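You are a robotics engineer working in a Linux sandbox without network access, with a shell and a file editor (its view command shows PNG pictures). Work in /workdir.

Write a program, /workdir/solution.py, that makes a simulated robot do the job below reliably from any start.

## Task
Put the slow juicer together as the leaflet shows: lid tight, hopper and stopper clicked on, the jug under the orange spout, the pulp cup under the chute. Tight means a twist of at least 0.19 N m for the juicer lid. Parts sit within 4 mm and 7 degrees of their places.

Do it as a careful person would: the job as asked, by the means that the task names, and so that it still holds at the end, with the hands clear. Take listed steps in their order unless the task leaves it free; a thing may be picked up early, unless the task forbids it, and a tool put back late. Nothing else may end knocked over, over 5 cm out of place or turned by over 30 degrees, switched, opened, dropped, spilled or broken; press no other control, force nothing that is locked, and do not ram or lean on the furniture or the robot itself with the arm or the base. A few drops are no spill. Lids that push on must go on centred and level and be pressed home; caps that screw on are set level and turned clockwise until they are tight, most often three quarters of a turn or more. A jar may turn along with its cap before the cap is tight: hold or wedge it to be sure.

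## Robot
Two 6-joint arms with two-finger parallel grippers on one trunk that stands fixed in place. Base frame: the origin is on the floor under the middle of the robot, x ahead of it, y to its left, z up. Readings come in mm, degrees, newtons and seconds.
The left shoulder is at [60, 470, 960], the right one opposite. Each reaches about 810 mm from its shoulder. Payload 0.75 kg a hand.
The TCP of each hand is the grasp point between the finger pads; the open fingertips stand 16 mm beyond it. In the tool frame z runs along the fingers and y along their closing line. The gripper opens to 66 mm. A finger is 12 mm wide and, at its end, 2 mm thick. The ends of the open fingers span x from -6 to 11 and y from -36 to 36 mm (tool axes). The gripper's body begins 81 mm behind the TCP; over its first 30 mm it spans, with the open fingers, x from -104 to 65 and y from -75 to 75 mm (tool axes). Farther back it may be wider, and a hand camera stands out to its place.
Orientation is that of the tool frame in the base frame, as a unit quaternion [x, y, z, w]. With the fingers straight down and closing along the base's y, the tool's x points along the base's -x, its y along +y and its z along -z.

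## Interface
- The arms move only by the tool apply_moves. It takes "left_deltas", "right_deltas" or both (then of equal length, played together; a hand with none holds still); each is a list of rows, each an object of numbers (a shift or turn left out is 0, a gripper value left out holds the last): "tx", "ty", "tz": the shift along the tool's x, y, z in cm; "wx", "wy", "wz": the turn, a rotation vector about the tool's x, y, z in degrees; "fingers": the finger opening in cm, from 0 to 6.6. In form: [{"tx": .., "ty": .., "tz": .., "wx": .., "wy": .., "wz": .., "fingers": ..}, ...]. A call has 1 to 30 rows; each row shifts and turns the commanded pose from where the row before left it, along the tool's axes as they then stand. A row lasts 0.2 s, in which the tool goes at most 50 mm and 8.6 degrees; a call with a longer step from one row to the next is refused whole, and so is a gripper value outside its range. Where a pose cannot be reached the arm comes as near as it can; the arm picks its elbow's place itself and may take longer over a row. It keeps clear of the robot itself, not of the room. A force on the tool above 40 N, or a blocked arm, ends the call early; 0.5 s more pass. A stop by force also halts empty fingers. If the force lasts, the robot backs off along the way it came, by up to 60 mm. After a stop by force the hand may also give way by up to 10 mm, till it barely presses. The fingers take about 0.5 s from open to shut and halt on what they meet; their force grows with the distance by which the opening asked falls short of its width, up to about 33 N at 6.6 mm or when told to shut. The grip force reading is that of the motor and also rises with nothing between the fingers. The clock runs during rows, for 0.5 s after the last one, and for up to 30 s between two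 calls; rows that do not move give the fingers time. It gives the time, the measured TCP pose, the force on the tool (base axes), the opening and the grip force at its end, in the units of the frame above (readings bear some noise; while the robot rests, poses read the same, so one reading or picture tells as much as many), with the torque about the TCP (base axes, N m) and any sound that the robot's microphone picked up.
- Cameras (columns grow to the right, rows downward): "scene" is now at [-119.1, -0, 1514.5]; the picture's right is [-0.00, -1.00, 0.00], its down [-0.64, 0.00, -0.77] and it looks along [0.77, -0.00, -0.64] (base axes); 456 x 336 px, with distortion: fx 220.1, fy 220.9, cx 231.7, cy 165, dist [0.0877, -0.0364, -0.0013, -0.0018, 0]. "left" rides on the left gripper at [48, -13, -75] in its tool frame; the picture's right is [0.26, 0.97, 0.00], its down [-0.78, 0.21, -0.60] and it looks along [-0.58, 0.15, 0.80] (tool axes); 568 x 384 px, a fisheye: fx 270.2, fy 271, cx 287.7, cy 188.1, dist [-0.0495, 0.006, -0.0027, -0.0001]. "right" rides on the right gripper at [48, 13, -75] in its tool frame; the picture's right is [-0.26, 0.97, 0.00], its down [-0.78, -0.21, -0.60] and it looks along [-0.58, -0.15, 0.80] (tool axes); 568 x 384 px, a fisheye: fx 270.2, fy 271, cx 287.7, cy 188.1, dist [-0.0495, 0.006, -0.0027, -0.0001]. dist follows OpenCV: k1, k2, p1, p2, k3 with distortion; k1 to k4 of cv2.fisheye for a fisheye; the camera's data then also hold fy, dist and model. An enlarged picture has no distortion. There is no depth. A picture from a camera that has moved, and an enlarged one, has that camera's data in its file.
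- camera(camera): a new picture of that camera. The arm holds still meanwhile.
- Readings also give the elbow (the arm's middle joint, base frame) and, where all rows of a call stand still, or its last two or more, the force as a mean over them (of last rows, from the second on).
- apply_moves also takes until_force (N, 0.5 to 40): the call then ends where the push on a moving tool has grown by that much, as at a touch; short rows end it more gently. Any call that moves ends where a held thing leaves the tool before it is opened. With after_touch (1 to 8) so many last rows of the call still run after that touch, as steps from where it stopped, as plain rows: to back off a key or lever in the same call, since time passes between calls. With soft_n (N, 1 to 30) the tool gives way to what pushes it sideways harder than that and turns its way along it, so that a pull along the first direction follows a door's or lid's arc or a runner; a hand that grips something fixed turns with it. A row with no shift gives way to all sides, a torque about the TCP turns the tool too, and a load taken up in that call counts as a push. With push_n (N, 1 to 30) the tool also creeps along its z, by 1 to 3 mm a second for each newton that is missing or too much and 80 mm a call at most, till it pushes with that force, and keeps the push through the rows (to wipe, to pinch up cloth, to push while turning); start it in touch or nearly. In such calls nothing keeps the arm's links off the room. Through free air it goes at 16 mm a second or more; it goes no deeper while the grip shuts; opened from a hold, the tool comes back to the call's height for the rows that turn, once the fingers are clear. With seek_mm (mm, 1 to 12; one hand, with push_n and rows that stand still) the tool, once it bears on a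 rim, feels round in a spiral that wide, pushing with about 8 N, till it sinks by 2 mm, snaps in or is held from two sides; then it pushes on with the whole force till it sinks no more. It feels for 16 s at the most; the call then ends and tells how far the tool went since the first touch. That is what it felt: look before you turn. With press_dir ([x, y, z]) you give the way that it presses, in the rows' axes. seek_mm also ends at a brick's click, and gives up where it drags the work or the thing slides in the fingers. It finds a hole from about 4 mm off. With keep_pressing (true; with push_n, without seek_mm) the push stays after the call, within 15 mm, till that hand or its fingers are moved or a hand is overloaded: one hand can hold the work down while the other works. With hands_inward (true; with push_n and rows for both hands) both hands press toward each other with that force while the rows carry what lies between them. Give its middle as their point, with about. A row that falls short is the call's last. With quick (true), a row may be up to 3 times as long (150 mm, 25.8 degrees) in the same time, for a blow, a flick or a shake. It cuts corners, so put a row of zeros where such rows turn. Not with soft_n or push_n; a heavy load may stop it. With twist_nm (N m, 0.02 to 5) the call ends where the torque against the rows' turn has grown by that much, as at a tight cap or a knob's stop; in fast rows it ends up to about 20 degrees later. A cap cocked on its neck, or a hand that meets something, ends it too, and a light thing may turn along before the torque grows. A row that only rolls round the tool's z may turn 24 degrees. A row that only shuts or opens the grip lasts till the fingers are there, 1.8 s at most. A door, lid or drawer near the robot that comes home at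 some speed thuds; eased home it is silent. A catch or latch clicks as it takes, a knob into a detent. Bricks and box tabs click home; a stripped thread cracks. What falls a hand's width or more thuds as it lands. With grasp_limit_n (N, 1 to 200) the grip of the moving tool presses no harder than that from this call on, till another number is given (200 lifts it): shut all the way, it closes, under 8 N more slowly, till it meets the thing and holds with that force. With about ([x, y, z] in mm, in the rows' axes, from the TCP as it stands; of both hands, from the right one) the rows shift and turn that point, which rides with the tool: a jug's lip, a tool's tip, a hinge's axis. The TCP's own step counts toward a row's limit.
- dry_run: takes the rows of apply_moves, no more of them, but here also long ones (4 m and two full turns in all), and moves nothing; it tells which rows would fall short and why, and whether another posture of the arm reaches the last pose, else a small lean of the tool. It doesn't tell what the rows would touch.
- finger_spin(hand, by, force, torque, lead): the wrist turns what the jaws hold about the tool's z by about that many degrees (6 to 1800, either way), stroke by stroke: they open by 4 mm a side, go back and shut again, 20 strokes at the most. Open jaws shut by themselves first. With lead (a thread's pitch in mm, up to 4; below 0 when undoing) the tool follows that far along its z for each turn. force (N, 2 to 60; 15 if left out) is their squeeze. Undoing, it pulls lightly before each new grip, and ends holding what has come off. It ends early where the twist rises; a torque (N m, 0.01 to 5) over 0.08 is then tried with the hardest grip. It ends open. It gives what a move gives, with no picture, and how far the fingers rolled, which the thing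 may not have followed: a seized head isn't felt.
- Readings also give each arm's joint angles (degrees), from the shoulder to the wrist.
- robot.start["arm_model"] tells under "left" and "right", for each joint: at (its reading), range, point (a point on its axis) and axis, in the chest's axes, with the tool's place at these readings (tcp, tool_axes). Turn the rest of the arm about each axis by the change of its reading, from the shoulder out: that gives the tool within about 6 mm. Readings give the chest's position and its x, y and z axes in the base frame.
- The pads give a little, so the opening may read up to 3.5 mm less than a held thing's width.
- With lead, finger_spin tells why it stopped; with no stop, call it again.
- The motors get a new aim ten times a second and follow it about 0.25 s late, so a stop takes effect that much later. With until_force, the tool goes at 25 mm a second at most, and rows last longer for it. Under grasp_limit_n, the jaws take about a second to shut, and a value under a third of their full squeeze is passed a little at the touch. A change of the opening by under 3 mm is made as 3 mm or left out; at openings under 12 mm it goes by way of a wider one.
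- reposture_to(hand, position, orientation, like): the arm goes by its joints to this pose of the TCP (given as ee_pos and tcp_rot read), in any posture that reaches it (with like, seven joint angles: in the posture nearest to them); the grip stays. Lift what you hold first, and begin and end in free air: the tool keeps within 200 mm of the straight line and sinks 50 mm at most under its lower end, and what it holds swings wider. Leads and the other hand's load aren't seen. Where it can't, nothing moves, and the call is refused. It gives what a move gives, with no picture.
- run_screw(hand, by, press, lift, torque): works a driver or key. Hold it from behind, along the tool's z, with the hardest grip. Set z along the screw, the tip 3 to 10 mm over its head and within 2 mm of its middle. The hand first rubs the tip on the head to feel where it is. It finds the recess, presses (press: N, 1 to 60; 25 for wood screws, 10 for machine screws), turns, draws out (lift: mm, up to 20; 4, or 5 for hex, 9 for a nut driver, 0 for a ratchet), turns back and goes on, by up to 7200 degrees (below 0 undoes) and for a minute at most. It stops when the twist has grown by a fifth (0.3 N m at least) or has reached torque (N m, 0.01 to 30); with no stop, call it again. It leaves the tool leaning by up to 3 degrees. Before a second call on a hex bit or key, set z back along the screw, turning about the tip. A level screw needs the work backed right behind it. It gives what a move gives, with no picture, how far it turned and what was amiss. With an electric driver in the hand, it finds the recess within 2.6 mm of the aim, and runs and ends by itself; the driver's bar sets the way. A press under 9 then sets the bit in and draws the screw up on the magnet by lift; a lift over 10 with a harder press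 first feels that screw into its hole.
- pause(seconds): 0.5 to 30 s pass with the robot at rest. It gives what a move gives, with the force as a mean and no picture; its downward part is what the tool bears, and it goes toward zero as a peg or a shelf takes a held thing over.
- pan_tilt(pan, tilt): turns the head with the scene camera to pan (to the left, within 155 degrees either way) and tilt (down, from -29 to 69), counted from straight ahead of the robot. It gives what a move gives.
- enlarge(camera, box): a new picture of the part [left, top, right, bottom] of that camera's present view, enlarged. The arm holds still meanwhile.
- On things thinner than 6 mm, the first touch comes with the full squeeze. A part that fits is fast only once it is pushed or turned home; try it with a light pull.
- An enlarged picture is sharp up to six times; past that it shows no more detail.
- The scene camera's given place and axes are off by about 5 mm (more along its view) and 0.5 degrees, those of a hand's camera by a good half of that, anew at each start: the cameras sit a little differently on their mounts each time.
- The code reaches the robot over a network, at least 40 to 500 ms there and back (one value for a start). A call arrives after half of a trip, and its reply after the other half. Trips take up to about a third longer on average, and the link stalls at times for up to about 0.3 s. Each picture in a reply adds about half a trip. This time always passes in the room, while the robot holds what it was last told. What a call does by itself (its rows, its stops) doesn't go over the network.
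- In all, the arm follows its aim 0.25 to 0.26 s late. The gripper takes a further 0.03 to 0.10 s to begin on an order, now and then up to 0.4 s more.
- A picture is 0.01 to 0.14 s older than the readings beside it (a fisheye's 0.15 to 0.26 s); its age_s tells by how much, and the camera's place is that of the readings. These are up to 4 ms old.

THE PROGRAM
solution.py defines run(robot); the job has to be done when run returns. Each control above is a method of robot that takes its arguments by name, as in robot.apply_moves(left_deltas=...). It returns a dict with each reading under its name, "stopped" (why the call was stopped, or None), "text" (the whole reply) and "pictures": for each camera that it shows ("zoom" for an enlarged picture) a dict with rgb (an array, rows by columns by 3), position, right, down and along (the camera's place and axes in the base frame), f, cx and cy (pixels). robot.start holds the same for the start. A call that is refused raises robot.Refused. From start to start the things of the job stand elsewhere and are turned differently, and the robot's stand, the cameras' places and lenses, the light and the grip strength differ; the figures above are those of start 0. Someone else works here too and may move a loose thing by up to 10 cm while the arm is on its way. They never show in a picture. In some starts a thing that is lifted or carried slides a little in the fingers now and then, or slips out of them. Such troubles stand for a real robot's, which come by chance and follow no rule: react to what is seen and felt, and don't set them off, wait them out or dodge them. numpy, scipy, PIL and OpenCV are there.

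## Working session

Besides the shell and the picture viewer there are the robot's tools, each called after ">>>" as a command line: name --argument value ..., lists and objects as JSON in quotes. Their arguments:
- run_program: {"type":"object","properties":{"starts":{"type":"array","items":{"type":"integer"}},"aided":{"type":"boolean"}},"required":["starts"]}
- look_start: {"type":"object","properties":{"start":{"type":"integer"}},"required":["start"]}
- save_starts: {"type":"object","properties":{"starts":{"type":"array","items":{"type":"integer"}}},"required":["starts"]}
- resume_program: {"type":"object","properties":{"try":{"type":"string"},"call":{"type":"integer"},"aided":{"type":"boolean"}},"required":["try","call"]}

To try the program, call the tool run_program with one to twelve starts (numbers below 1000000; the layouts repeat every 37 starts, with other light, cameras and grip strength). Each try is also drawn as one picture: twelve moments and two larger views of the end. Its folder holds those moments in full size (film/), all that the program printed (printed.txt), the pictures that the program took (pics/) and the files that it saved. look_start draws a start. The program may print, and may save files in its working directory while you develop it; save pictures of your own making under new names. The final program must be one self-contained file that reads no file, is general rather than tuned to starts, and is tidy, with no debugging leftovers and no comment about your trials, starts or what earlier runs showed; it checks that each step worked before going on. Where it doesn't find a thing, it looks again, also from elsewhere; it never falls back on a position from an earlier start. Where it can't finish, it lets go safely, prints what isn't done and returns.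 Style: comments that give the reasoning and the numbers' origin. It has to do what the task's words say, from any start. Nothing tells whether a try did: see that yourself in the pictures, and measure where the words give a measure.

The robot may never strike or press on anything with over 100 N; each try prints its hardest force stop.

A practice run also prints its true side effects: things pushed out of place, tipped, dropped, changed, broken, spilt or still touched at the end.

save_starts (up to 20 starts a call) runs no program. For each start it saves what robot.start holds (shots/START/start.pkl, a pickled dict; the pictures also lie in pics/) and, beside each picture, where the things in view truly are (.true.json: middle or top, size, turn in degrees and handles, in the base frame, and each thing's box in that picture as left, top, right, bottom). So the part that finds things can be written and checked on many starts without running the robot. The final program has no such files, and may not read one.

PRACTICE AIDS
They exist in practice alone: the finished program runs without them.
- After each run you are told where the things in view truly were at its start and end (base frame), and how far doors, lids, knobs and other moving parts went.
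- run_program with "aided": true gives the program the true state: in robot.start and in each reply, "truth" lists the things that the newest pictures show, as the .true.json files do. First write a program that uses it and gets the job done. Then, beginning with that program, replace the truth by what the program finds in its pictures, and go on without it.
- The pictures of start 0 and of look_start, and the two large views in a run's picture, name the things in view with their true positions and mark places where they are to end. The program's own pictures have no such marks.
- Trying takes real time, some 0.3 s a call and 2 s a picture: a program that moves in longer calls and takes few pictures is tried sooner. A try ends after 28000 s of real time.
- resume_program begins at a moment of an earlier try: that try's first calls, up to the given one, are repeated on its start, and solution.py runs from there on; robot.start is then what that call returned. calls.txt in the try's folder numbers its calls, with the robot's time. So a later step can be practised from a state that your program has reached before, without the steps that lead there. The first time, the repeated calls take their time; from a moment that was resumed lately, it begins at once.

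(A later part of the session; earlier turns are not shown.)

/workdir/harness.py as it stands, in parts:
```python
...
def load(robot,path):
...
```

View /workdir/tmp/m116a.png

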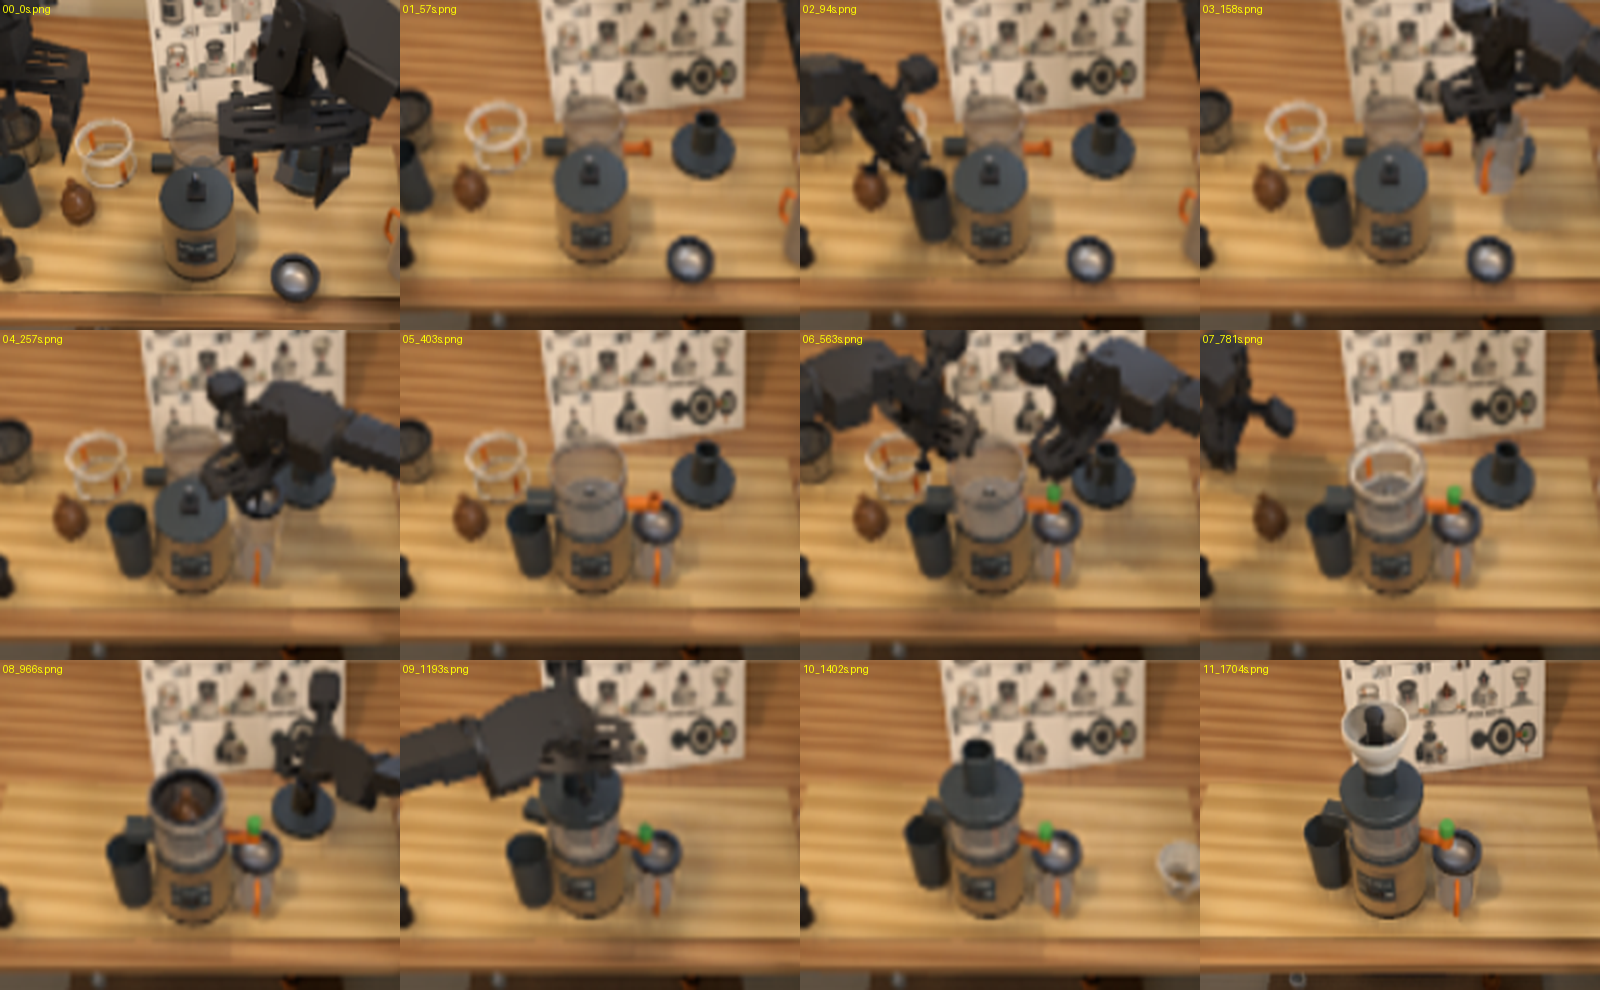

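```bash
cd /workdir && awk '$2>960 && $2<1330' runs/060_start116/calls.txt | awk '{printf "%s:%s:%s  ", $1,$2,substr($4,1,3)} END{print ""}'; cat mont.py; cat dev.py | head -60; ls runs/060_start116/pics | tail -5; cat runs/060_start116/pics/$(ls runs/060_start116/pics | grep json | tail -1)
```

```text
588:964.6:app  589:966.5:app  590:966.6:cam  591:966.9:enl  592:969.8:app  593:970.0:cam  594:970.3:enl  595:972.9:app  596:975.0:app  597:977.2:app  598:977.4:cam  599:977.8:enl  600:985.5:app  601:985.7:cam  602:986.0:enl  603:986.3:enl  604:990.0:app  605:990.2:cam  606:990.5:enl  607:990.8:enl  608:994.0:app  609:995.6:app  610:997.4:app  611:999.1:app  612:1000.8:app  613:1001.0:cam  614:1001.2:enl  615:1001.6:enl  616:1005.1:app  617:1006.8:app  618:1008.5:app  619:1010.4:app  620:1012.1:app  621:1012.3:cam  622:1012.6:enl  623:1012.9:enl  624:1016.2:app  625:1017.9:app  626:1019.6:app  627:1021.3:app  628:1022.6:app  629:1023.9:app  630:1025.0:app  631:1026.0:app  632:1026.2:cam  633:1026.5:enl  634:1026.8:enl  635:1030.2:app  636:1033.1:app  637:1033.3:cam  638:1033.6:enl  639:1033.9:enl  640:1042.0:app  641:1042.8:app  642:1044.3:app  643:1051.2:app  644:1053.1:app  645:1053.2:cam  646:1053.6:enl  647:1053.9:enl  648:1058.2:app  649:1058.4:cam  650:1058.8:enl  651:1059.0:enl  652:1062.1:app  653:1065.0:app  654:1073.5:app  655:1074.4:app  656:1076.1:app  657:1082.4:app  658:1082.6:cam  659:1082.9:enl  660:1083.2:enl  661:1087.0:app  662:1090.0:app  663:1099.7:app  664:1100.6:app  665:1102.3:app  666:1108.6:app  667:1108.8:cam  668:1109.1:enl  669:1109.4:enl  670:1113.1:app  671:1116.2:app  672:1124.2:app  673:1125.3:app  674:1127.0:app  675:1132.1:app  676:1132.3:cam  677:1132.6:enl  678:1132.9:enl  679:1136.5:app  680:1139.6:app  681:1148.8:app  682:1149.7:app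  683:1151.5:app  684:1157.9:app  685:1158.1:cam  686:1158.4:enl  687:1158.7:enl  688:1163.4:app  689:1166.5:app  690:1175.4:app  691:1176.3:app  692:1178.0:app  693:1184.5:app  694:1184.8:cam  695:1185.0:enl  696:1185.3:enl  697:1188.5:app  698:1191.4:app  699:1193.5:app  700:1194.4:app  701:1196.1:app  702:1198.8:app  703:1199.0:cam  704:1199.3:enl  705:1199.6:enl  706:1202.7:app  707:1205.6:app  708:1207.0:app  709:1207.9:app  710:1209.6:app  711:1212.3:app  712:1215.5:app  713:1215.7:cam  714:1216.0:enl  715:1216.3:enl  716:1225.0:app  717:1226.9:app  718:1227.8:rep  719:1230.0:app  720:1234.7:app  721:1234.9:cam  722:1235.2:enl  723:1239.0:app  724:1239.2:cam  725:1239.5:enl  726:1243.1:app  727:1245.0:app  728:1249.5:app  729:1252.6:app  730:1252.8:cam  731:1253.1:enl  732:1259.3:app  733:1264.5:app  734:1264.7:cam  735:1265.0:enl  736:1265.3:enl  737:1269.3:app  738:1269.5:cam  739:1269.8:enl  740:1270.1:enl  741:1273.8:app  742:1275.5:app  743:1277.3:app  744:1279.0:app  745:1280.7:app  746:1280.9:cam  747:1281.2:enl  748:1281.5:enl  749:1285.0:app  750:1286.9:app  751:1288.6:app  752:1290.5:app  753:1292.2:app  754:1292.4:cam  755:1292.7:enl  756:1293.0:enl  757:1296.7:app  758:1298.6:app  759:1300.3:app  760:1302.0:app  761:1303.7:app  762:1303.8:cam  763:1304.2:enl  764:1304.5:enl  765:1308.2:app  766:1308.4:cam  767:1308.7:enl  768:1309.0:enl  769:1312.5:app  770:1314.2:app  771:1316.0:app  772:1317.7:app  773:1317.8:cam  774:1318.2:enl  775:1318.5:enl  776:1322.0:app  777:1323.9:app  778:1324.1:cam  779:1324.4:enl  780:1324.7:enl  781:1328.2:app  782:1329.9:app  
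import sys, cv2, numpy as np
def mont(files, out, cols=2, scale=1.0, rot=False):
    ims=[cv2.imread(f) if isinstance(f,str) else f for f in files]
    ims=[cv2.resize(i,None,fx=scale,fy=scale,interpolation=cv2.INTER_CUBIC if scale>1 else cv2.INTER_AREA) for i in ims]
    if rot: ims=[i[::-1,::-1].copy() for i in ims]
    for i,f in zip(ims,files):
        if isinstance(f,str): cv2.putText(i,f.split('/')[-1][:-4],(3,12),0,0.45,(0,255,255),1)
    h=max(i.shape[0] for i in ims); w=max(i.shape[1] for i in ims)
    rows=(len(ims)+cols-1)//cols
    M=np.zeros((rows*h,cols*w,3),np.uint8)
    for k,i in enumerate(ims):
        M[k//cols*h:k//cols*h+i.shape[0],k%cols*w:k%cols*w+i.shape[1]]=i
    cv2.imwrite(out,M)
if __name__=='__main__':
    mont(sys.argv[4:],sys.argv[1],int(sys.argv[2]),float(sys.argv[3]))
import numpy as np, pickle, time, cv2
from scipy.spatial.transform import Rotation as Rot
def T(R=np.eye(3),p=(0,0,0)):
    M=np.eye(4); M[:3,:3]=R; M[:3,3]=p; return M
def inv(M):
    return T(M[:3,:3].T,-M[:3,:3].T@M[:3,3])
def rv(v): return Rot.from_rotvec(v,degrees=True).as_matrix()
def tool(p,az,tilt,roll=0):
    "fingers lean by tilt from straight down toward azimuth az"
    R=rv([0,0,az])@rv([0,-tilt,0])@np.diag([-1.,1,-1])@rv([0,0,roll])
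    return T(R,p)
def pose(r,h): return T(Rot.from_quat(r[h+'_tcp_rot']).as_matrix(),r[h+'_ee_pos'])
class Kin:
    def __init__(s,start,h):
        m=start['arm_model'][h]; k=[0,1,3,4,5,6]
        s.at=np.array(m['at'])[k]; s.rng=np.array(m['range'])[k]
        s.pt=np.array(m['point'])[k]+start['chest position']; s.ax=np.array(m['axis'])[k]; s.ax/=np.linalg.norm(s.ax,axis=1)[:,None]
        s.T0=T(Rot.from_matrix(np.array(m['tool_axes']).T).as_matrix(),np.array(m['tcp'])+start['chest position'])
    def fk(s,q,jac=False):
        M=np.eye(4); J=[]
        for i in range(6):
            J.append((M[:3,:3]@s.ax[i],M[:3,:3]@s.pt[i]+M[:3,3]))
            R=rv(s.ax[i]*(q[i]-s.at[i])); M=M@T(R,s.pt[i]-R@s.pt[i])
        M=M@s.T0
        if not jac: return M
        return M,np.array([np.r_[np.cross(a,M[:3,3]-p)*np.pi/180,a] for a,p in J]).T
    def ik(s,G,q):
        q=np.array(q,float)
        for i in range(60):
            M,J=s.fk(q,True)
            e=np.r_[G[:3,3]-M[:3,3],Rot.from_matrix(G[:3,:3]@M[:3,:3].T).as_rotvec(degrees=True)]
            if np.abs(e).max()<0.01: break
            W=np.array([1,1,1,3,3,3.])
            A=J*W[:,None]; d=np.linalg.solve(A.T@A+0.01*np.eye(6),A.T@(e*W))
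            q+=d*min(1,15/np.abs(d).max())
        return q,np.abs(e).max()
def joints(r,h): return np.array(r[h+'_joint angles'])[[0,1,3,4,5,6]]
def row(A,B,f=None):
    D=inv(A)@B; w=Rot.from_matrix(D[:3,:3]).as_rotvec(degrees=True)
    d=dict(tx=D[0,3]/10,ty=D[1,3]/10,tz=D[2,3]/10,wx=w[0],wy=w[1],wz=w[2])
    d={k:float(v) for k,v in d.items()}
    if f is not None: d['fingers']=f/10
    return d
def interp(A,B,mm=40,deg=7):
    w=Rot.from_matrix(A[:3,:3].T@B[:3,:3]).as_rotvec(degrees=True); d=B[:3,3]-A[:3,3]
    n=int(max(1,np.ceil(np.linalg.norm(d)/mm),np.ceil(np.linalg.norm(w)/deg)))
    return [T(A[:3,:3]@rv(w*k/n),A[:3,3]+d*k/n) for k in range(1,n+1)]
class Dev:
    def __init__(s,robot):
        s.robot=robot; s.r=robot.start; s.cmd={h:pose(s.r,h) for h in ('left','right')}; s.log=[]; s.n=0
    def go(s,h,*Gs,mm=40,deg=7,f=None,**kw):
        P=[s.cmd[h]]
        for G in Gs: P+=interp(P[-1],G,mm,deg)
        rows=[row(a,b,f) for a,b in zip(P,P[1:])]
        for i in range(0,len(rows),30):
            s.r=s.robot.apply_moves(**{h+'_deltas':rows[i:i+30]},**kw)
            if s.r['stopped']:
                print('STOP',s.r['stopped']); s.cmd[h]=pose(s.r,h); return s.r
        s.cmd[h]=P[-1]
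        extra=[l for l in s.r['text'].split('\n') if not l.startswith(('t:','left_','right_','chest','head','left joints','right joints'))]
993_left.png
994_zoom.json
994_zoom.png
995_zoom.json
995_zoom.png
{"position": [290.2, -578.4, 1084.5], "right": [-0.9581, 0.2415, 0.1539], "down": [0.2117, 0.2359, 0.9485], "along": [0.1928, 0.9413, -0.2771], "f": 1310.3, "cx": 459.8, "cy": -107.2, "age_s": 0.223}
```

```bash
cd /workdir && cat src/c_arm.py; cat src/b_parts.py
```

```text
from src.b_parts import *
# ----------------------------------------------------------------------------
# What is believed. The errors of the arms and the cameras and the places of the
# things share one covariance, so that every picture improves all of them.
# ----------------------------------------------------------------------------

class Trouble(Exception):
    """A step did not go as planned."""


def six(mm, degrees):
    return np.repeat([mm, degrees], 3).astype(float)


class Belief:
    def __init__(self):
        self.x, self.cov = np.zeros(0), np.zeros((0, 0))

    def add(self, sd):
        slot = slice(len(self.x), len(self.x) + len(sd))
        self.x, self.cov = np.pad(self.x, (0, len(sd))), np.pad(self.cov, (0, len(sd)))
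        self.loosen(slot, sd)
        return slot

    def loosen(self, slot, sd, keep=1.0):
        """Lets these values drift by sd; only the share `keep` of what was known of them stays."""
        self.x[slot] *= keep
        self.cov[slot] *= keep
        self.cov[:, slot] *= keep
        self.cov[slot, slot] += np.diag(np.square(sd))

    def tell(self, rows, miss, sd):
        """Takes in that rows @ x is `miss` more than believed, give or take sd."""
        gain = self.cov @ rows.T @ np.linalg.inv(rows @ self.cov @ rows.T + np.diag(np.square(sd)))
        self.x, self.cov = self.x + gain @ miss, self.cov - gain @ rows @ self.cov


class Body:
    """A thing, a finger or a camera. It stands in the room or rides on an arm (its parent)."""

    def __init__(self, belief, name, shape=None):
        self.belief, self.name, self.shape = belief, name, shape
        self.slot = belief.add(np.zeros(6))
        self.parent = self.local = None
        self.support = 0.0  # the share of its edges that the last look at it confirmed

    def put(self, M, sd):
        self.parent, self.local = None, M
        self.belief.loosen(self.slot, sd, keep=0)

    def forget(self):
        self.parent = self.local = None

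    def ride(self, parent):
        """Goes over to another parent. Where it is, and how surely, stays the same."""
        M, before, change = self.pose, self.motion(), np.eye(len(self.belief.x))
        self.parent, self.local = parent, inv(parent.pose) @ M if parent else M
        self.belief.x[self.slot] = 0
        after = self.motion()
        change[self.slot] += np.linalg.solve(after[:, self.slot], before - after)
        self.belief.cov = change @ self.belief.cov @ change.T

    def shake(self, sd, about=None):
        """Allows that it has shifted and turned by sd, about its foot or a point in its parent's frame."""
        A = carry(np.zeros(3) if about is None else about - self.relative[:3, 3]) * sd
        self.belief.cov[self.slot, self.slot] += A @ A.T

    def settle(self, M, sd):
        """Takes in that it has come to rest at M in its parent's frame."""
        self.belief.tell(np.eye(len(self.belief.x))[self.slot], gap(self.relative, M), sd)

    @property
    def known(self):
        return self.local is not None and (not isinstance(self.parent, Body) or self.parent.known)

    @property
    def relative(self):
        if self.local is None:
            raise Trouble(f"the {self.name} is not where it was")
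        return nudged(self.local, self.belief.x[self.slot])

    @property
    def pose(self):
        return self.parent.pose @ self.relative if self.parent else self.relative

    def motion(self):
        """How the believed values move this body: 6 rows, a twist about the origin."""
        rows = self.parent.motion() if self.parent else np.zeros((6, len(self.belief.x)))
        R = self.parent.pose[:3, :3] if self.parent else np.eye(3)
        rows[:, self.slot] = carry(self.pose[:3, 3]) @ np.kron(np.eye(2), R)
        return rows


# ----------------------------------------------------------------------------
# The arms. Angles used here: the arm's azimuth, the upper arm from the vertical,
# the elbow from straight, and the wrist's roll, pitch and roll.
# ----------------------------------------------------------------------------

AXES = np.s_[np.arange(6), :3, [2, 1, 1, 2, 1, 2]]  # picks each joint's axis from the stack of their frames


class Arm:
    # Inside the joints' ranges, and away from the straight elbow and wrist, where the arm is hard to steer.
    LOW, HIGH = np.array([-165, -70, 14, -135, 8, -170]), np.array([165, 80, 158, 135, 120, 170])
    # Friction holds each joint this far short of its aim (measured by moving to and fro in small steps).
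    DRAG = np.array([0.17, 0.95, 0.45, 0.27, 0.32, 0.22])
    # A joint comes to rest this far from where it is sent, since it sticks and slips (the scatter of small steps).
    JERK = np.array([0.09, 0.14, 0.35, 0.22, 0.22, 0.18])
    # N m for each degree that a joint is kept from its aim (measured by pressing a fingertip on the board).
    STIFFNESS = np.array([2.0, 4.3, 4.5, 1.0, 2.3, 0.6])
    # Play in the gears, which the readings do not show (the scatter left when the hand camera checks them).
    PLAY = np.array([0.12, 0.15, 0.2, 0.3, 0.3, 0.3])

    def __init__(self, robot, side, belief):
        self.robot, self.side, self.belief = robot, side, belief
        model = robot.start["arm_model"][side]
        joints = np.array([*model["point"], model["tcp"]]) + robot.start["chest position"]
        self.shoulder = joints[1]
        self.links = norm(joints[[3, 5, 7]] - joints[[1, 3, 5]])
        q = self.angles(pose(np.transpose(model["tool_axes"]), joints[7]))
        self.sense = np.sign(np.sum(np.delete(model["axis"], 2, 0) * np.array(self.frames(q))[AXES], 1))
        self.zero = q - self.sense * np.delete(model["at"], 2)
        # The true tool is off the read one by an offset in each joint, the play, and a shift and lean of the whole.
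        self.offset, self.play = belief.add([1, 1.5, 1.5, 2.5, 3, 2.5]), belief.add(self.PLAY)
        self.stand = belief.add([10, 6, 6, 0.4, 0.7, 0.2])
        self.fingers = {s: Body(belief, "finger", FINGERS[s]) for s in FINGERS}
        self.camera, self.held, self.taken_from, self.snapped = Body(belief, side), None, None, False
        self.read(robot.start)
        self.aim, self.adrift, self.bias, self.drag = self.q.copy(), False, np.zeros(6), self.DRAG.copy()
        self.lag_cov = np.array([np.diag([0.3, 0.2 * d]) ** 2 for d in self.DRAG])
        self.camera.parent = self
        self.camera.local = inv(self.tool(self.q)) @ View(robot.start["pictures"][side]).pose
        belief.loosen(self.camera.slot, six(3, 0.3))

    def read(self, reply):
        # The angles are read to 0.1 degree, which is 1 mm at the tool; the TCP's reading is ten times finer.
        q, tcp = self.sense * np.delete(reply[self.side + "_joint angles"], 2) + self.zero, reply[self.side + "_ee_pos"]
        levers = (self.tool(q + 0.01 * np.eye(6)) - self.tool(q))[:, :3, 3].T / 0.01
        self.q = q + levers.T @ np.linalg.solve(levers @ levers.T + 4 * np.eye(3), tcp - self.tool(q)[:3, 3])
        self.opening = reply[self.side + "_finger_gap"]
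        LOG3(self, reply)
        for s, finger in self.fingers.items():
            finger.parent, finger.local = self, pose(p=(0, s * self.opening / 2, 0))

    def frames(self, q):
        """The frame after each joint, and the tool's."""
        q, M, out = np.asarray(q, float), pose(p=self.shoulder), []
        for k, (axis, length) in enumerate(zip((2, 1, 1, 2, 1, 2), (0, *self.links[:2], 0, 0, self.links[2]))):
            out.append(M @ hinge(axis, q[..., k]))
            M = out[-1] @ pose(p=length * UP)
        return out + [M]

    def tool(self, q):
        return self.frames(q)[-1]

    def angles(self, H):
        """The angles that put the tool at H (or at a stack of poses), elbow up."""
        upper, fore, hand = self.links
        w = H[..., :3, 3] - hand * H[..., :3, 2] - self.shoulder
        cos = (norm(w) ** 2 - upper ** 2 - fore ** 2) / (2 * upper * fore)
        elbow = np.arccos(np.clip(cos, -1, 1))
        rise = np.arctan2(norm(w[..., :2]), w[..., 2]) - np.arctan2(fore * np.sin(elbow), upper + fore * np.cos(elbow))
        q = np.degrees([np.arctan2(w[..., 1], w[..., 0]), rise, elbow])
        W = hinge(1, -q[1] - q[2]) @ spin(-q[0]) @ H
        wrist = np.degrees([np.arctan2(W[..., 1, 2], W[..., 0, 2]), np.arccos(np.clip(W[..., 2, 2], -1, 1)),
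                            np.arctan2(W[..., 2, 1], -W[..., 2, 0])])
        return np.moveaxis(np.concatenate([q, wrist]), 0, -1)

    def errors(self):
        x, base = self.belief.x, pose(p=self.shoulder)
        return x[self.offset] + x[self.play], nudged(base, x[self.stand]) @ inv(base)

    def true(self, q):
        """Where the tool is believed to be when the arm reads q."""
        joints, stand = self.errors()
        return stand @ self.tool(q + joints)

    def reading_for(self, H, spare=0):
        """What the arm has to read for the tool truly to be at H, and whether it gets there with degrees to spare."""
        joints, stand = self.errors()
        q = self.angles(inv(stand) @ H)
        low, high = self.LOW + spare * np.array([1, 1, 3, 1, 1, 1]), self.HIGH - spare
        return q - joints, np.all((q - joints > low) & (q - joints < high), -1) & (q[..., 2] > 5)

    @property
    def pose(self):
        return self.true(self.q)

    def jacobian(self):
        """The twist about the origin that one degree of each joint gives."""
        joints, stand = self.errors()
        frames = stand @ np.array(self.frames(self.q + joints)[:6])
        axes = frames[AXES]
        return np.c_[np.radians(np.cross(frames[:, :3, 3], axes)), axes].T

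    def motion(self):
        rows = np.zeros((6, len(self.belief.x)))
        rows[:, self.offset] = rows[:, self.play] = self.jacobian()
        rows[:, self.stand] = carry(self.shoulder)
        return rows

    def burden(self, q):
        """How hard the shoulder works: 0 near the body, 1 at a reach of 710 mm. Its sag and friction grow with it."""
        return (max(norm(self.tool(q)[:2, 3] - self.shoulder[:2]) - 330, 0) / 380) ** 2

    def friction(self, q):
        return self.drag * [1, 1 + 0.6 * self.burden(q), 1, 1, 1, 1]

    def lag(self, q, way):
        """Reading less aim for joints that last moved in the given ways: their sag, and their friction."""
        return np.array([0, 0.2 + 1.6 * self.burden(q), 0.05, 0, 0.15, 0]) + self.bias - way * self.friction(q)

    def learn_lag(self, aim, way, moved):
        """After a free move, the joints that were driven tell how they sag and how large their friction is."""
        miss = self.q - aim - self.lag(self.q, way)
        for j in np.nonzero(way)[0]:
            row, cov = np.array([1, -way[j]]), self.lag_cov[j] + np.diag([0.1 + 0.004 * moved[j], 0.005]) ** 2
            gain = cov @ row / (row @ cov @ row + 0.15 ** 2)
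            self.bias[j] += gain[0] * miss[j]
            self.drag[j] = np.clip(self.drag[j] + gain[1] * miss[j], 0.6 * self.DRAG[j], 2 * self.DRAG[j])
            self.lag_cov[j] = cov - np.outer(gain, row @ cov)

    def send(self, rows, **options):
        """One call of apply_moves. Tells why it ended early, if it did."""
        before = self.q
        reply = self.robot.apply_moves(**{self.side + "_deltas": rows}, **options)
        self.read(reply)
        self.snapped |= "snap" in reply["text"]
        keep = 0.98 * np.exp(-np.abs(self.q - before).max() / 40)
        self.belief.loosen(self.play, self.PLAY * np.sqrt(1 - keep ** 2), keep)
        cut = reply["stopped"] or ("out of reach" if "out of reach" in reply["text"] else None)
        if cut:  # the robot now aims at the pose that it read at the stop, and the joints have since sagged from it
            self.bias, self.adrift = np.zeros(6), True
            self.aim = self.q - np.clip(0, self.lag(self.q, 1), self.lag(self.q, -1))
            self.lag_cov[:, 0, 0] += self.drag ** 2
        return cut

    def renew_aim(self):
        """Rows are only steps, so the robot's aim is in doubt at first and after a stop. A whole pose settles it."""
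        H, like = self.tool(self.aim), np.insert((self.aim - self.zero) * self.sense, 2, 0)
        self.bias, self.adrift = np.zeros(6), False
        self.read(self.robot.reposture_to(hand=self.side, position=H[:3, 3].tolist(), like=like.tolist(),
                                          orientation=Rotation.from_matrix(H[:3, :3]).as_quat().tolist()))

    def steps(self, aims, **options):
        """Sends rows that take the robot's aim through these angles. Tells why they ended early, if they did."""
        poses = [self.tool(self.aim)]
        for a, b in zip([self.aim] + aims, aims):  # a row may go 50 mm
            poses += list(self.tool(np.linspace(a, b, int(stride(self.tool(a), self.tool(b)) / 44) + 2)[1:]))
        rows, self.aim = [row_between(A, B) for A, B in zip(poses, poses[1:])], aims[-1].copy()
        for k in range(0, len(rows), 30):
            cut = self.send(rows[k:k + 30], **options)
            if cut:
                return cut
        return None

    def run(self, path, pace=30, touching=False, **options):
        """Moves so that the arm reads the angles of the path in turn, at `pace` mm a row.

        Every joint is aimed past its goal by its lag. One that has no way to go is left as it sticks. In free air
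        the friction's share is taken back at the end, or the joints would creep on.
        """
        aims, last, since, driven = [self.aim], self.q, self.q, np.zeros(6)
        for goal in path:
            way = np.where(np.abs(goal - since) > 0.05, np.sign(goal - since), 0)
            driven, since = np.where(way != 0, way, driven), np.where(way != 0, goal, since)
            count = int(stride(self.tool(last), self.tool(goal)) / pace) + 1
            for q in np.linspace(last, goal, count + 1)[1:]:
                aims.append(np.where(way != 0, q - self.lag(q, way), aims[-1]))
            last = goal
        before, end = self.q, aims[-1]
        tail = [end] if touching else [end] * 3 + [end - driven * self.friction(last)]
        cut = self.steps(aims[1:] + tail, **options)
        if not cut and not touching:
            self.learn_lag(end, driven, np.abs(self.q - before))
        return cut

    def relax(self):
        """Aims at where the arm is, so that it no longer pushes on what it touches."""
        return self.steps([self.q - self.lag(self.q, 0)])

    def line(self, *goals, step=12):
        """The readings along straight lines through these true poses."""
        A, path = self.pose, []
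        for B in goals:
            count = int(stride(A, B) / step) + 1
            path += [nudged(A, gap(A, B) * k / count) for k in range(1, count + 1)]
            A = B
        q, fine = self.reading_for(np.array(path))
        if not fine[-1] or np.abs(np.diff(np.vstack([self.q, q]), axis=0)).max() > 40:
            raise Trouble(f"the {self.side} hand cannot reach")
        return q

    def miss(self, H, point):
        """The twist, about a point that rides on the tool, that would take the tool to H."""
        twist = gap(self.pose, H)
        twist[:3] = apply(H, point) - apply(self.pose, point)
        return twist

    def steer(self, H, point, caution):
        """The readings for a short step that brings a point of the tool to its place at H.

        A joint jerks whenever it moves, so beside the shoulder only those are used that gain more than their jerk
        (times `caution`) costs. The elbow jerks too much to be of use.
        """
        slack = six(0.3, 1.5)
        J, miss = carry(-apply(self.pose, point)) @ self.jacobian() / slack[:, None], self.miss(H, point) / slack
        options = []
        for used in itertools.product((0, 1), [1], [0], (0, 1), (0, 1), (0, 1)):
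            A = J * used
            step = np.linalg.solve(A.T @ A + np.eye(6) / 4 ** 2, A.T @ miss)
            options.append((np.sum((A @ step - miss) ** 2) + np.sum((caution * self.JERK * A) ** 2), step))
        return self.q + min(options, key=lambda option: option[0])[1]

    def pressing(self, H, point, force):
        """Readings past H by what each joint gives under a force (base axes) at a point that rides on the tool.

        A plain step downward would push mostly along the fingers, where the arm is stiffest, and shove the work aside.
        """
        levers = (carry(-apply(H, point)) @ self.jacobian())[:3]
        return self.reading_for(H)[0] + np.degrees(force @ levers) / 1000 / self.STIFFNESS

    def grip(self, opening, rows=2, **options):
        return self.send([{"fingers": opening / 10}] + [{"tx": 0}] * rows, **options)

    def limbs(self):
        """Upper arm and forearm, as far as they hide things or are in the way."""
        joints, stand = self.errors()
        frames = self.frames(self.q + joints)
        return Shape(Wire(apply(stand, [frames[k][:3, 3] for k in (1, 2, 4)]), 42))


def stride(A, B):
    """The size of a step in mm; a degree counts 5.5 mm, about as in the limits of a row."""
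    twist = gap(A, B)
    return max(norm(twist[:3]), 5.5 * norm(twist[3:]))


def row_between(A, B):
    step = inv(A) @ B
    return dict(zip(("tx", "ty", "tz", "wx", "wy", "wz"), map(float, [*step[:3, 3] / 10, *rotvec(step[:3, :3])])))
from src.a_geo import *
# ----------------------------------------------------------------------------
# The things. Each has its origin under the middle of its foot, z up its axis and
# x, y as the robot's when it is turned as the leaflet shows. The sizes were
# measured by fitting these outlines to close-up pictures (good to about 0.3 mm).
# ----------------------------------------------------------------------------

C = "crease"
TABLE = 745  # the height of the table's top


def post(azimuth, half_width):
    """One of the four uprights of the cage."""
    return Hull(apply(spin(azimuth), block((51.2, 54.2), (-half_width, half_width), (7.5, 50)).corners))


SHAPES = {
    "board": Shape(block((-170, 170), (-400, 400), (0, 12), 1.5, creases=True)),
    "motor": Shape(Lathe([(0, 0), (64, 0), (67.8, 4), (68.1, 14, C), (62, 117, C), (61.8, 123), (61, 124.2),
                          (0, 124.2)]),
                   block((-14.7, 14.7), (-14.7, 14.7), (122, 134.4), 2.5),
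                   Lathe([(0, 130), (6, 130), (6, 157.3), (2.8, 162, C), (0, 162)])),
    "cup": Shape(Lathe([(0, 0), (31, 0), (32.9, 1.3), (35.9, 100, C), (33.9, 100, C), (30.8, 3), (0, 3)])),
    "jug": Shape(Lathe([(0, 0), (36.7, 0, C), (40.1, 92, C), (37.9, 92, C), (34.5, 3), (0, 3)], clear=True),
                 Wire([(-41, 0, 76.4), (-57.3, 0, 76), (-62, 0, 73.5), (-65.3, 0, 67.2), (-64.7, 0, 34.3),
                       (-62.2, 0, 27.2), (-56.7, 0, 22.8), (-39, 0, 21)], 5)),
    "sieve": Shape(Lathe([(0, 0), (15, 0), (26.5, 8.8), (34, 20.5), (42.3, 20.5), (42.3, 29.7, C), (32.4, 29.9, C),
                          (32.4, 20.5, C), (25.5, 9.5), (14.5, 1.5), (0, 1.5)])),
    "bowl": Shape(Lathe([(16, 0), (59.6, 0, C), (60.1, 78, C), (56.4, 78, C), (56.6, 6), (16, 6)], clear=True),
                  Lathe([(59.8, 60), (61.1, 60), (61.1, 63.2), (59.8, 63.2)]),
                  block((-15.4, 15.4), (59.6, 103.5), (0.4, 23.2), 2.5),
                  block((-7.7, 7.7), (-95.8, -59.5), (0.2, 15.4), 2),
                  Lathe([(6.8, 0), (11.1, 0), (11.2, 21.5, C), (6.8, 21.8, C)], at=(0, -105, 0))),
    "stopper": Shape(Lathe([(0, 0), (4.5, 0), (6.3, 2), (6.3, 11.5), (12, 11.5), (12, 25.8), (10.6, 28, C), (0, 28)])),
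    "cage": Shape(Lathe([(50.4, 50), (54.8, 50.3), (54.8, 61.8, C), (50.3, 62, C)]),
                  Lathe([(50.4, 0), (54.5, 0), (54.6, 7.5, C), (50.3, 7.9, C)]),
                  post(-45, 4), post(135, 4), post(45, 3.5), post(-135, 3.5)),
    "strainer": Shape(Lathe([(33.1, 0), (35.8, 0), (36.7, 7.3), (47, 57), (48, 63.3), (54.5, 63.3), (54.5, 68),
                             (45.8, 68, C), (44.4, 55.5), (34.5, 7.3)])),
    "auger": Shape(Lathe([(0, 0), (29.5, 0), (31.4, 20), (26.3, 39.7), (19.3, 51.2), (8.3, 60), (8.4, 72.6),
                          (7, 75, C), (0, 75)])),
    "lid": Shape(Lathe([(61.5, 0), (64.1, 0), (64.3, 14.4), (62.5, 16.6, C), (27.5, 16.6), (24.3, 18.5, C),
                        (24.2, 74, C), (20.5, 74, C), (20.5, 13), (61.5, 13)])),
    "hopper": Shape(Lathe([(25, 0), (29.2, 0), (29.3, 13.1), (33.2, 15), (47.1, 37.8), (47.2, 50, C), (43.9, 50, C),
                           (44, 39), (30.5, 16.9, C), (21.3, 16.9, C), (21.3, 14), (25, 14)])),
    "pusher": Shape(Lathe([(0, 0), (17.5, 0), (19.6, 2), (19.4, 52), (26.7, 52), (26.9, 56.3, C), (12.6, 59.8, C),
                           (12, 92), (14.9, 94.8), (12.9, 101, C), (0, 101)])),
}


# Mean colours in the terms of View.tones (lightness, blueness, greenness), less that of the board.
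# The plainest come first: they are looked for in this order, and what is found explains its edges away.
COLOURS = {"motor": (-0.4, 0.5, -0.15), "lid": (-0.6, 0.75, -0.15), "cup": (-0.9, 0.6, -0.15),
           "sieve": (-0.6, 0.7, -0.2), "strainer": (-0.8, 0.35, -0.15), "pusher": (-0.95, 0.3, -0.2),
           "hopper": (0, 0.4, -0.15), "auger": (-0.75, -0.45, -0.1), "cage": (0.05, 0.35, -0.15),
           "bowl": (-0.25, 0.25, -0.15), "jug": (-0.25, 0.2, -0.15), "stopper": (-0.45, 0.35, 1.1)}
ORANGE = (-0.6, -1.3, 0)  # the last solid of the jug, the bowl and the cage, which shows how they are turned


def finger_shape(side):
    """One finger in the tool frame, with y counted from the middle of its tip's inner face."""
    def slices(*rows):
        return Hull([(x, side * y, z) for z, xs, ys in rows for x in xs for y in ys])

    return Shape(slices((16, (-1.2, 8.4), (0.1, 1.6)), (-38, (-20, 19.2), (5.1, 25.2))),
                 slices((-34, (-19, 19), (4.7, 24)), (-47, (-24, 27), (5, 27)), (-58, (-24, 27), (5, 27)),
                        (-60, (-17, 18), (3, 27)), (-82, (-17, 18), (3, 27))))


FINGERS = {side: finger_shape(side) for side in (1, -1)}
# The rail, the wrist, the housing on the tool's -x side and the hand camera on its +x side.
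HAND = Shape(block((-26, 26), (-76, 76), (-113, -81)), block((-32, 32), (-32, 32), (-225, -100)),
             block((-104, -26), (-26, 26), (-142, -81)), block((26, 66), (-28, 28), (-102, -72)))

# The beam that bears the shoulders, with the margin that the robot keeps from it (mapped by dry_run).
BEAM = Shape(block((-200, 192), (-700, 700), (0, 846), 15))

# A thing that has gone missing may be anywhere in this disc round its old place: 100 mm off, and as large as the lid.
HAZE = Shape(Hull(np.vstack([ring(170, z, 90)[0] for z in (TABLE, TABLE + 115)])))

# The leaflet stands behind the board; this is the room kept free for it, in the board's frame.
LEAFLET = Shape(Hull([(x, y, z) for x, z in ((195, 0), (420, 0), (270, 290), (330, 290)) for y in (-240, 260)]))


@dataclass
class Part:
    """How a part is held and where it belongs."""

    base: str        # the thing that it goes onto or beside
    seat: tuple      # where its foot belongs, in the frame of that thing
    lead: float      # how far it goes down from the first rim that it must pass
    radius: float    # it is pinched by its wall at this radius (0: it is taken round its middle) ...
    height: float    # ... and height,
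    width: float     # where it is this thick
    taper: float = 0.0   # and leans outward by so many degrees
    period: float = 0.0  # after how many degrees it looks the same again (0: it is round)
    drop: float = 0.0    # how far it is let fall where the fingers cannot follow it
    proud: float = 0.0   # how far above its seat it stays until it is screwed or pressed home
    under: str = ""      # once this other part is in place, it cannot be taken up again


# In the leaflet's order. The places of the cup and the jug are scaled from its view from above.
PARTS = {
    "cup": Part("motor", (0, 110, 0), 0, 34.6, 88, 2, taper=1.8),
    "jug": Part("motor", (0, -114, 0), 0, 38.7, 80, 2.2, taper=2.1, period=360, under="bowl"),
    "sieve": Part("jug", (0, 0, 71.5), 21, 37.4, 28.5, 10, drop=3, under="bowl"),
    "bowl": Part("motor", (0, 0, 125), 38, 58.3, 69, 3.7, period=360, under="stopper"),
    "stopper": Part("bowl", (0, -105, 10.3), 11.5, 0, 21, 24, proud=1),
    "cage": Part("bowl", (0, 0, 8), 70, 52.6, 58, 4.5, period=180, drop=23, under="strainer"),
    "strainer": Part("bowl", (0, 0, 8), 70, 50.2, 66, 8.7, drop=14, under="auger"),
    "auger": Part("bowl", (0, 0, 10.2), 68, 0, 68, 16.7, under="lid"),
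    "lid": Part("bowl", (0, 0, 64), 14, 0, 50, 48.5, proud=7, under="hopper"),
    "hopper": Part("lid", (0, 0, 60), 14, 45.6, 44, 3.3, proud=1, under="pusher"),
    "pusher": Part("hopper", (0, 0, -35), 52, 0, 92, 26.5),
}
```

```bash
cd /workdir && P=runs/060_start116/pics; ls $P | grep png | awk -F_ '$1>=630 && $1<=725' | tr '\n' ' '; python3 - <<'E'
import glob,json,os
P='/workdir/runs/060_start116/pics/'
for f in sorted(glob.glob(P+'*.json')):
    n=int(os.path.basename(f)[:3]) if os.path.basename(f)[3]=='_' else 0
    if 630<=n<=725:
        j=json.load(open(f)); print(os.path.basename(f), j['position'], j['along'], round(j['f']))
E
```

```text
630_zoom.png 631_zoom.png 634_left.png 635_zoom.png 636_zoom.png 643_right.png 644_zoom.png 646_right.png 647_zoom.png 651_right.png 652_zoom.png 654_right.png 655_zoom.png 656_zoom.png 658_right.png 659_zoom.png 660_zoom.png 666_right.png 667_zoom.png 668_zoom.png 674_right.png 675_zoom.png 676_zoom.png 686_right.png 687_zoom.png 688_zoom.png 691_right.png 692_zoom.png 693_zoom.png 699_left.png 700_zoom.png 701_zoom.png 703_left.png 704_zoom.png 705_zoom.png 713_left.png 714_zoom.png 715_zoom.png 722_left.png 723_zoom.png 724_zoom.png 630_zoom.json [-132.8, -0.1, 1492.7] [0.5735, -0.0006, -0.8192] 1239
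631_zoom.json [292.8, -582.4, 1090.7] [0.1875, 0.9415, -0.2801] 1473
634_left.json [403.7, 110.2, 1070.3] [0.7012, -0.49, -0.518] 270
635_zoom.json [-132.9, -0.1, 1492.7] [0.5735, -0.0006, -0.8192] 1239
636_zoom.json [292.8, -582.4, 1090.7] [0.1875, 0.9415, -0.2801] 1437
643_right.json [563.9, -137.7, 883.2] [0.9636, -0.2315, -0.1336] 270
644_zoom.json [-132.9, -0.1, 1492.7] [0.5735, -0.0006, -0.8192] 1240
646_right.json [564.6, -136.7, 846.9] [0.9671, -0.2239, -0.1212] 270
647_zoom.json [-132.9, -0.1, 1492.7] [0.5735, -0.0006, -0.8192] 1240
651_right.json [563.8, -136.7, 864.4] [0.9668, -0.2232, -0.1248] 270
652_zoom.json [-132.8, -0.1, 1492.7] [0.5735, -0.0006, -0.8192] 1242
654_right.json [397.9, 12.5, 1061.3] [0.8512, 0.5131, -0.1102] 270
655_zoom.json [-132.8, -0.1, 1492.7] [0.5735, -0.0006, -0.8192] 1240
656_zoom.json [294.5, 584.9, 1090.9] [0.1927, -0.9394, -0.2834] 1078
658_right.json [396.7, 11.4, 1038.6] [0.8531, 0.509, -0.1151] 270
659_zoom.json [-132.8, -0.1, 1492.7] [0.5735, -0.0006, -0.8192] 1240
660_zoom.json [294.5, 584.9, 1090.9] [0.1929, -0.9394, -0.2833] 1096
666_right.json [396.5, 11.4, 1040.3] [0.8474, 0.5193, -0.1107] 270
667_zoom.json [-132.8, -0.1, 1492.7] [0.5735, -0.0006, -0.8192] 1240
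668_zoom.json [294.4, 584.8, 1091.0] [0.1931, -0.9394, -0.2831] 1092
674_right.json [395.9, 11.8, 1041.2] [0.8489, 0.5162, -0.1135] 270
675_zoom.json [-132.8, -0.1, 1492.7] [0.5735, -0.0006, -0.8192] 1240
676_zoom.json [294.4, 584.8, 1091.1] [0.1932, -0.9394, -0.283] 1092
686_right.json [396.3, 11.9, 1026.3] [0.8519, 0.5119, -0.1104] 270
687_zoom.json [-132.9, -0.1, 1492.7] [0.5735, -0.0006, -0.8192] 1239
688_zoom.json [294.4, 584.8, 1091.2] [0.1932, -0.9395, -0.2829] 1105
691_right.json [395.6, 11.9, 1073.8] [0.8507, 0.5162, -0.0991] 270
692_zoom.json [-132.9, -0.1, 1492.7] [0.5735, -0.0006, -0.8192] 1240
693_zoom.json [294.4, 584.8, 1091.2] [0.1932, -0.9395, -0.2829] 1071
699_left.json [379.7, 32.8, 1079.6] [0.8998, 0.3519, -0.2582] 270
700_zoom.json [-132.9, -0.1, 1492.7] [0.5735, -0.0006, -0.8192] 1239
701_zoom.json [293.1, -582.7, 1086.6] [0.1948, 0.9394, -0.282] 1412
703_left.json [377.6, 32.6, 1037.0] [0.8995, 0.3514, -0.2598] 270
704_zoom.json [-132.9, -0.1, 1492.7] [0.5735, -0.0006, -0.8192] 1239
705_zoom.json [293.0, -582.7, 1086.7] [0.1951, 0.9392, -0.2824] 1414
713_left.json [378.0, 32.3, 1042.7] [0.9007, 0.3488, -0.2591] 270
714_zoom.json [-132.9, -0.1, 1492.7] [0.5735, -0.0006, -0.8192] 1239
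715_zoom.json [292.8, -582.8, 1087.0] [0.1956, 0.9387, -0.284] 1415
722_left.json [377.4, 31.0, 1036.4] [0.8988, 0.3535, -0.259] 270
723_zoom.json [-132.9, -0.1, 1492.7] [0.5735, -0.0006, -0.8192] 1240
724_zoom.json [292.7, -582.8, 1087.2] [0.1958, 0.9384, -0.2847] 1417
```

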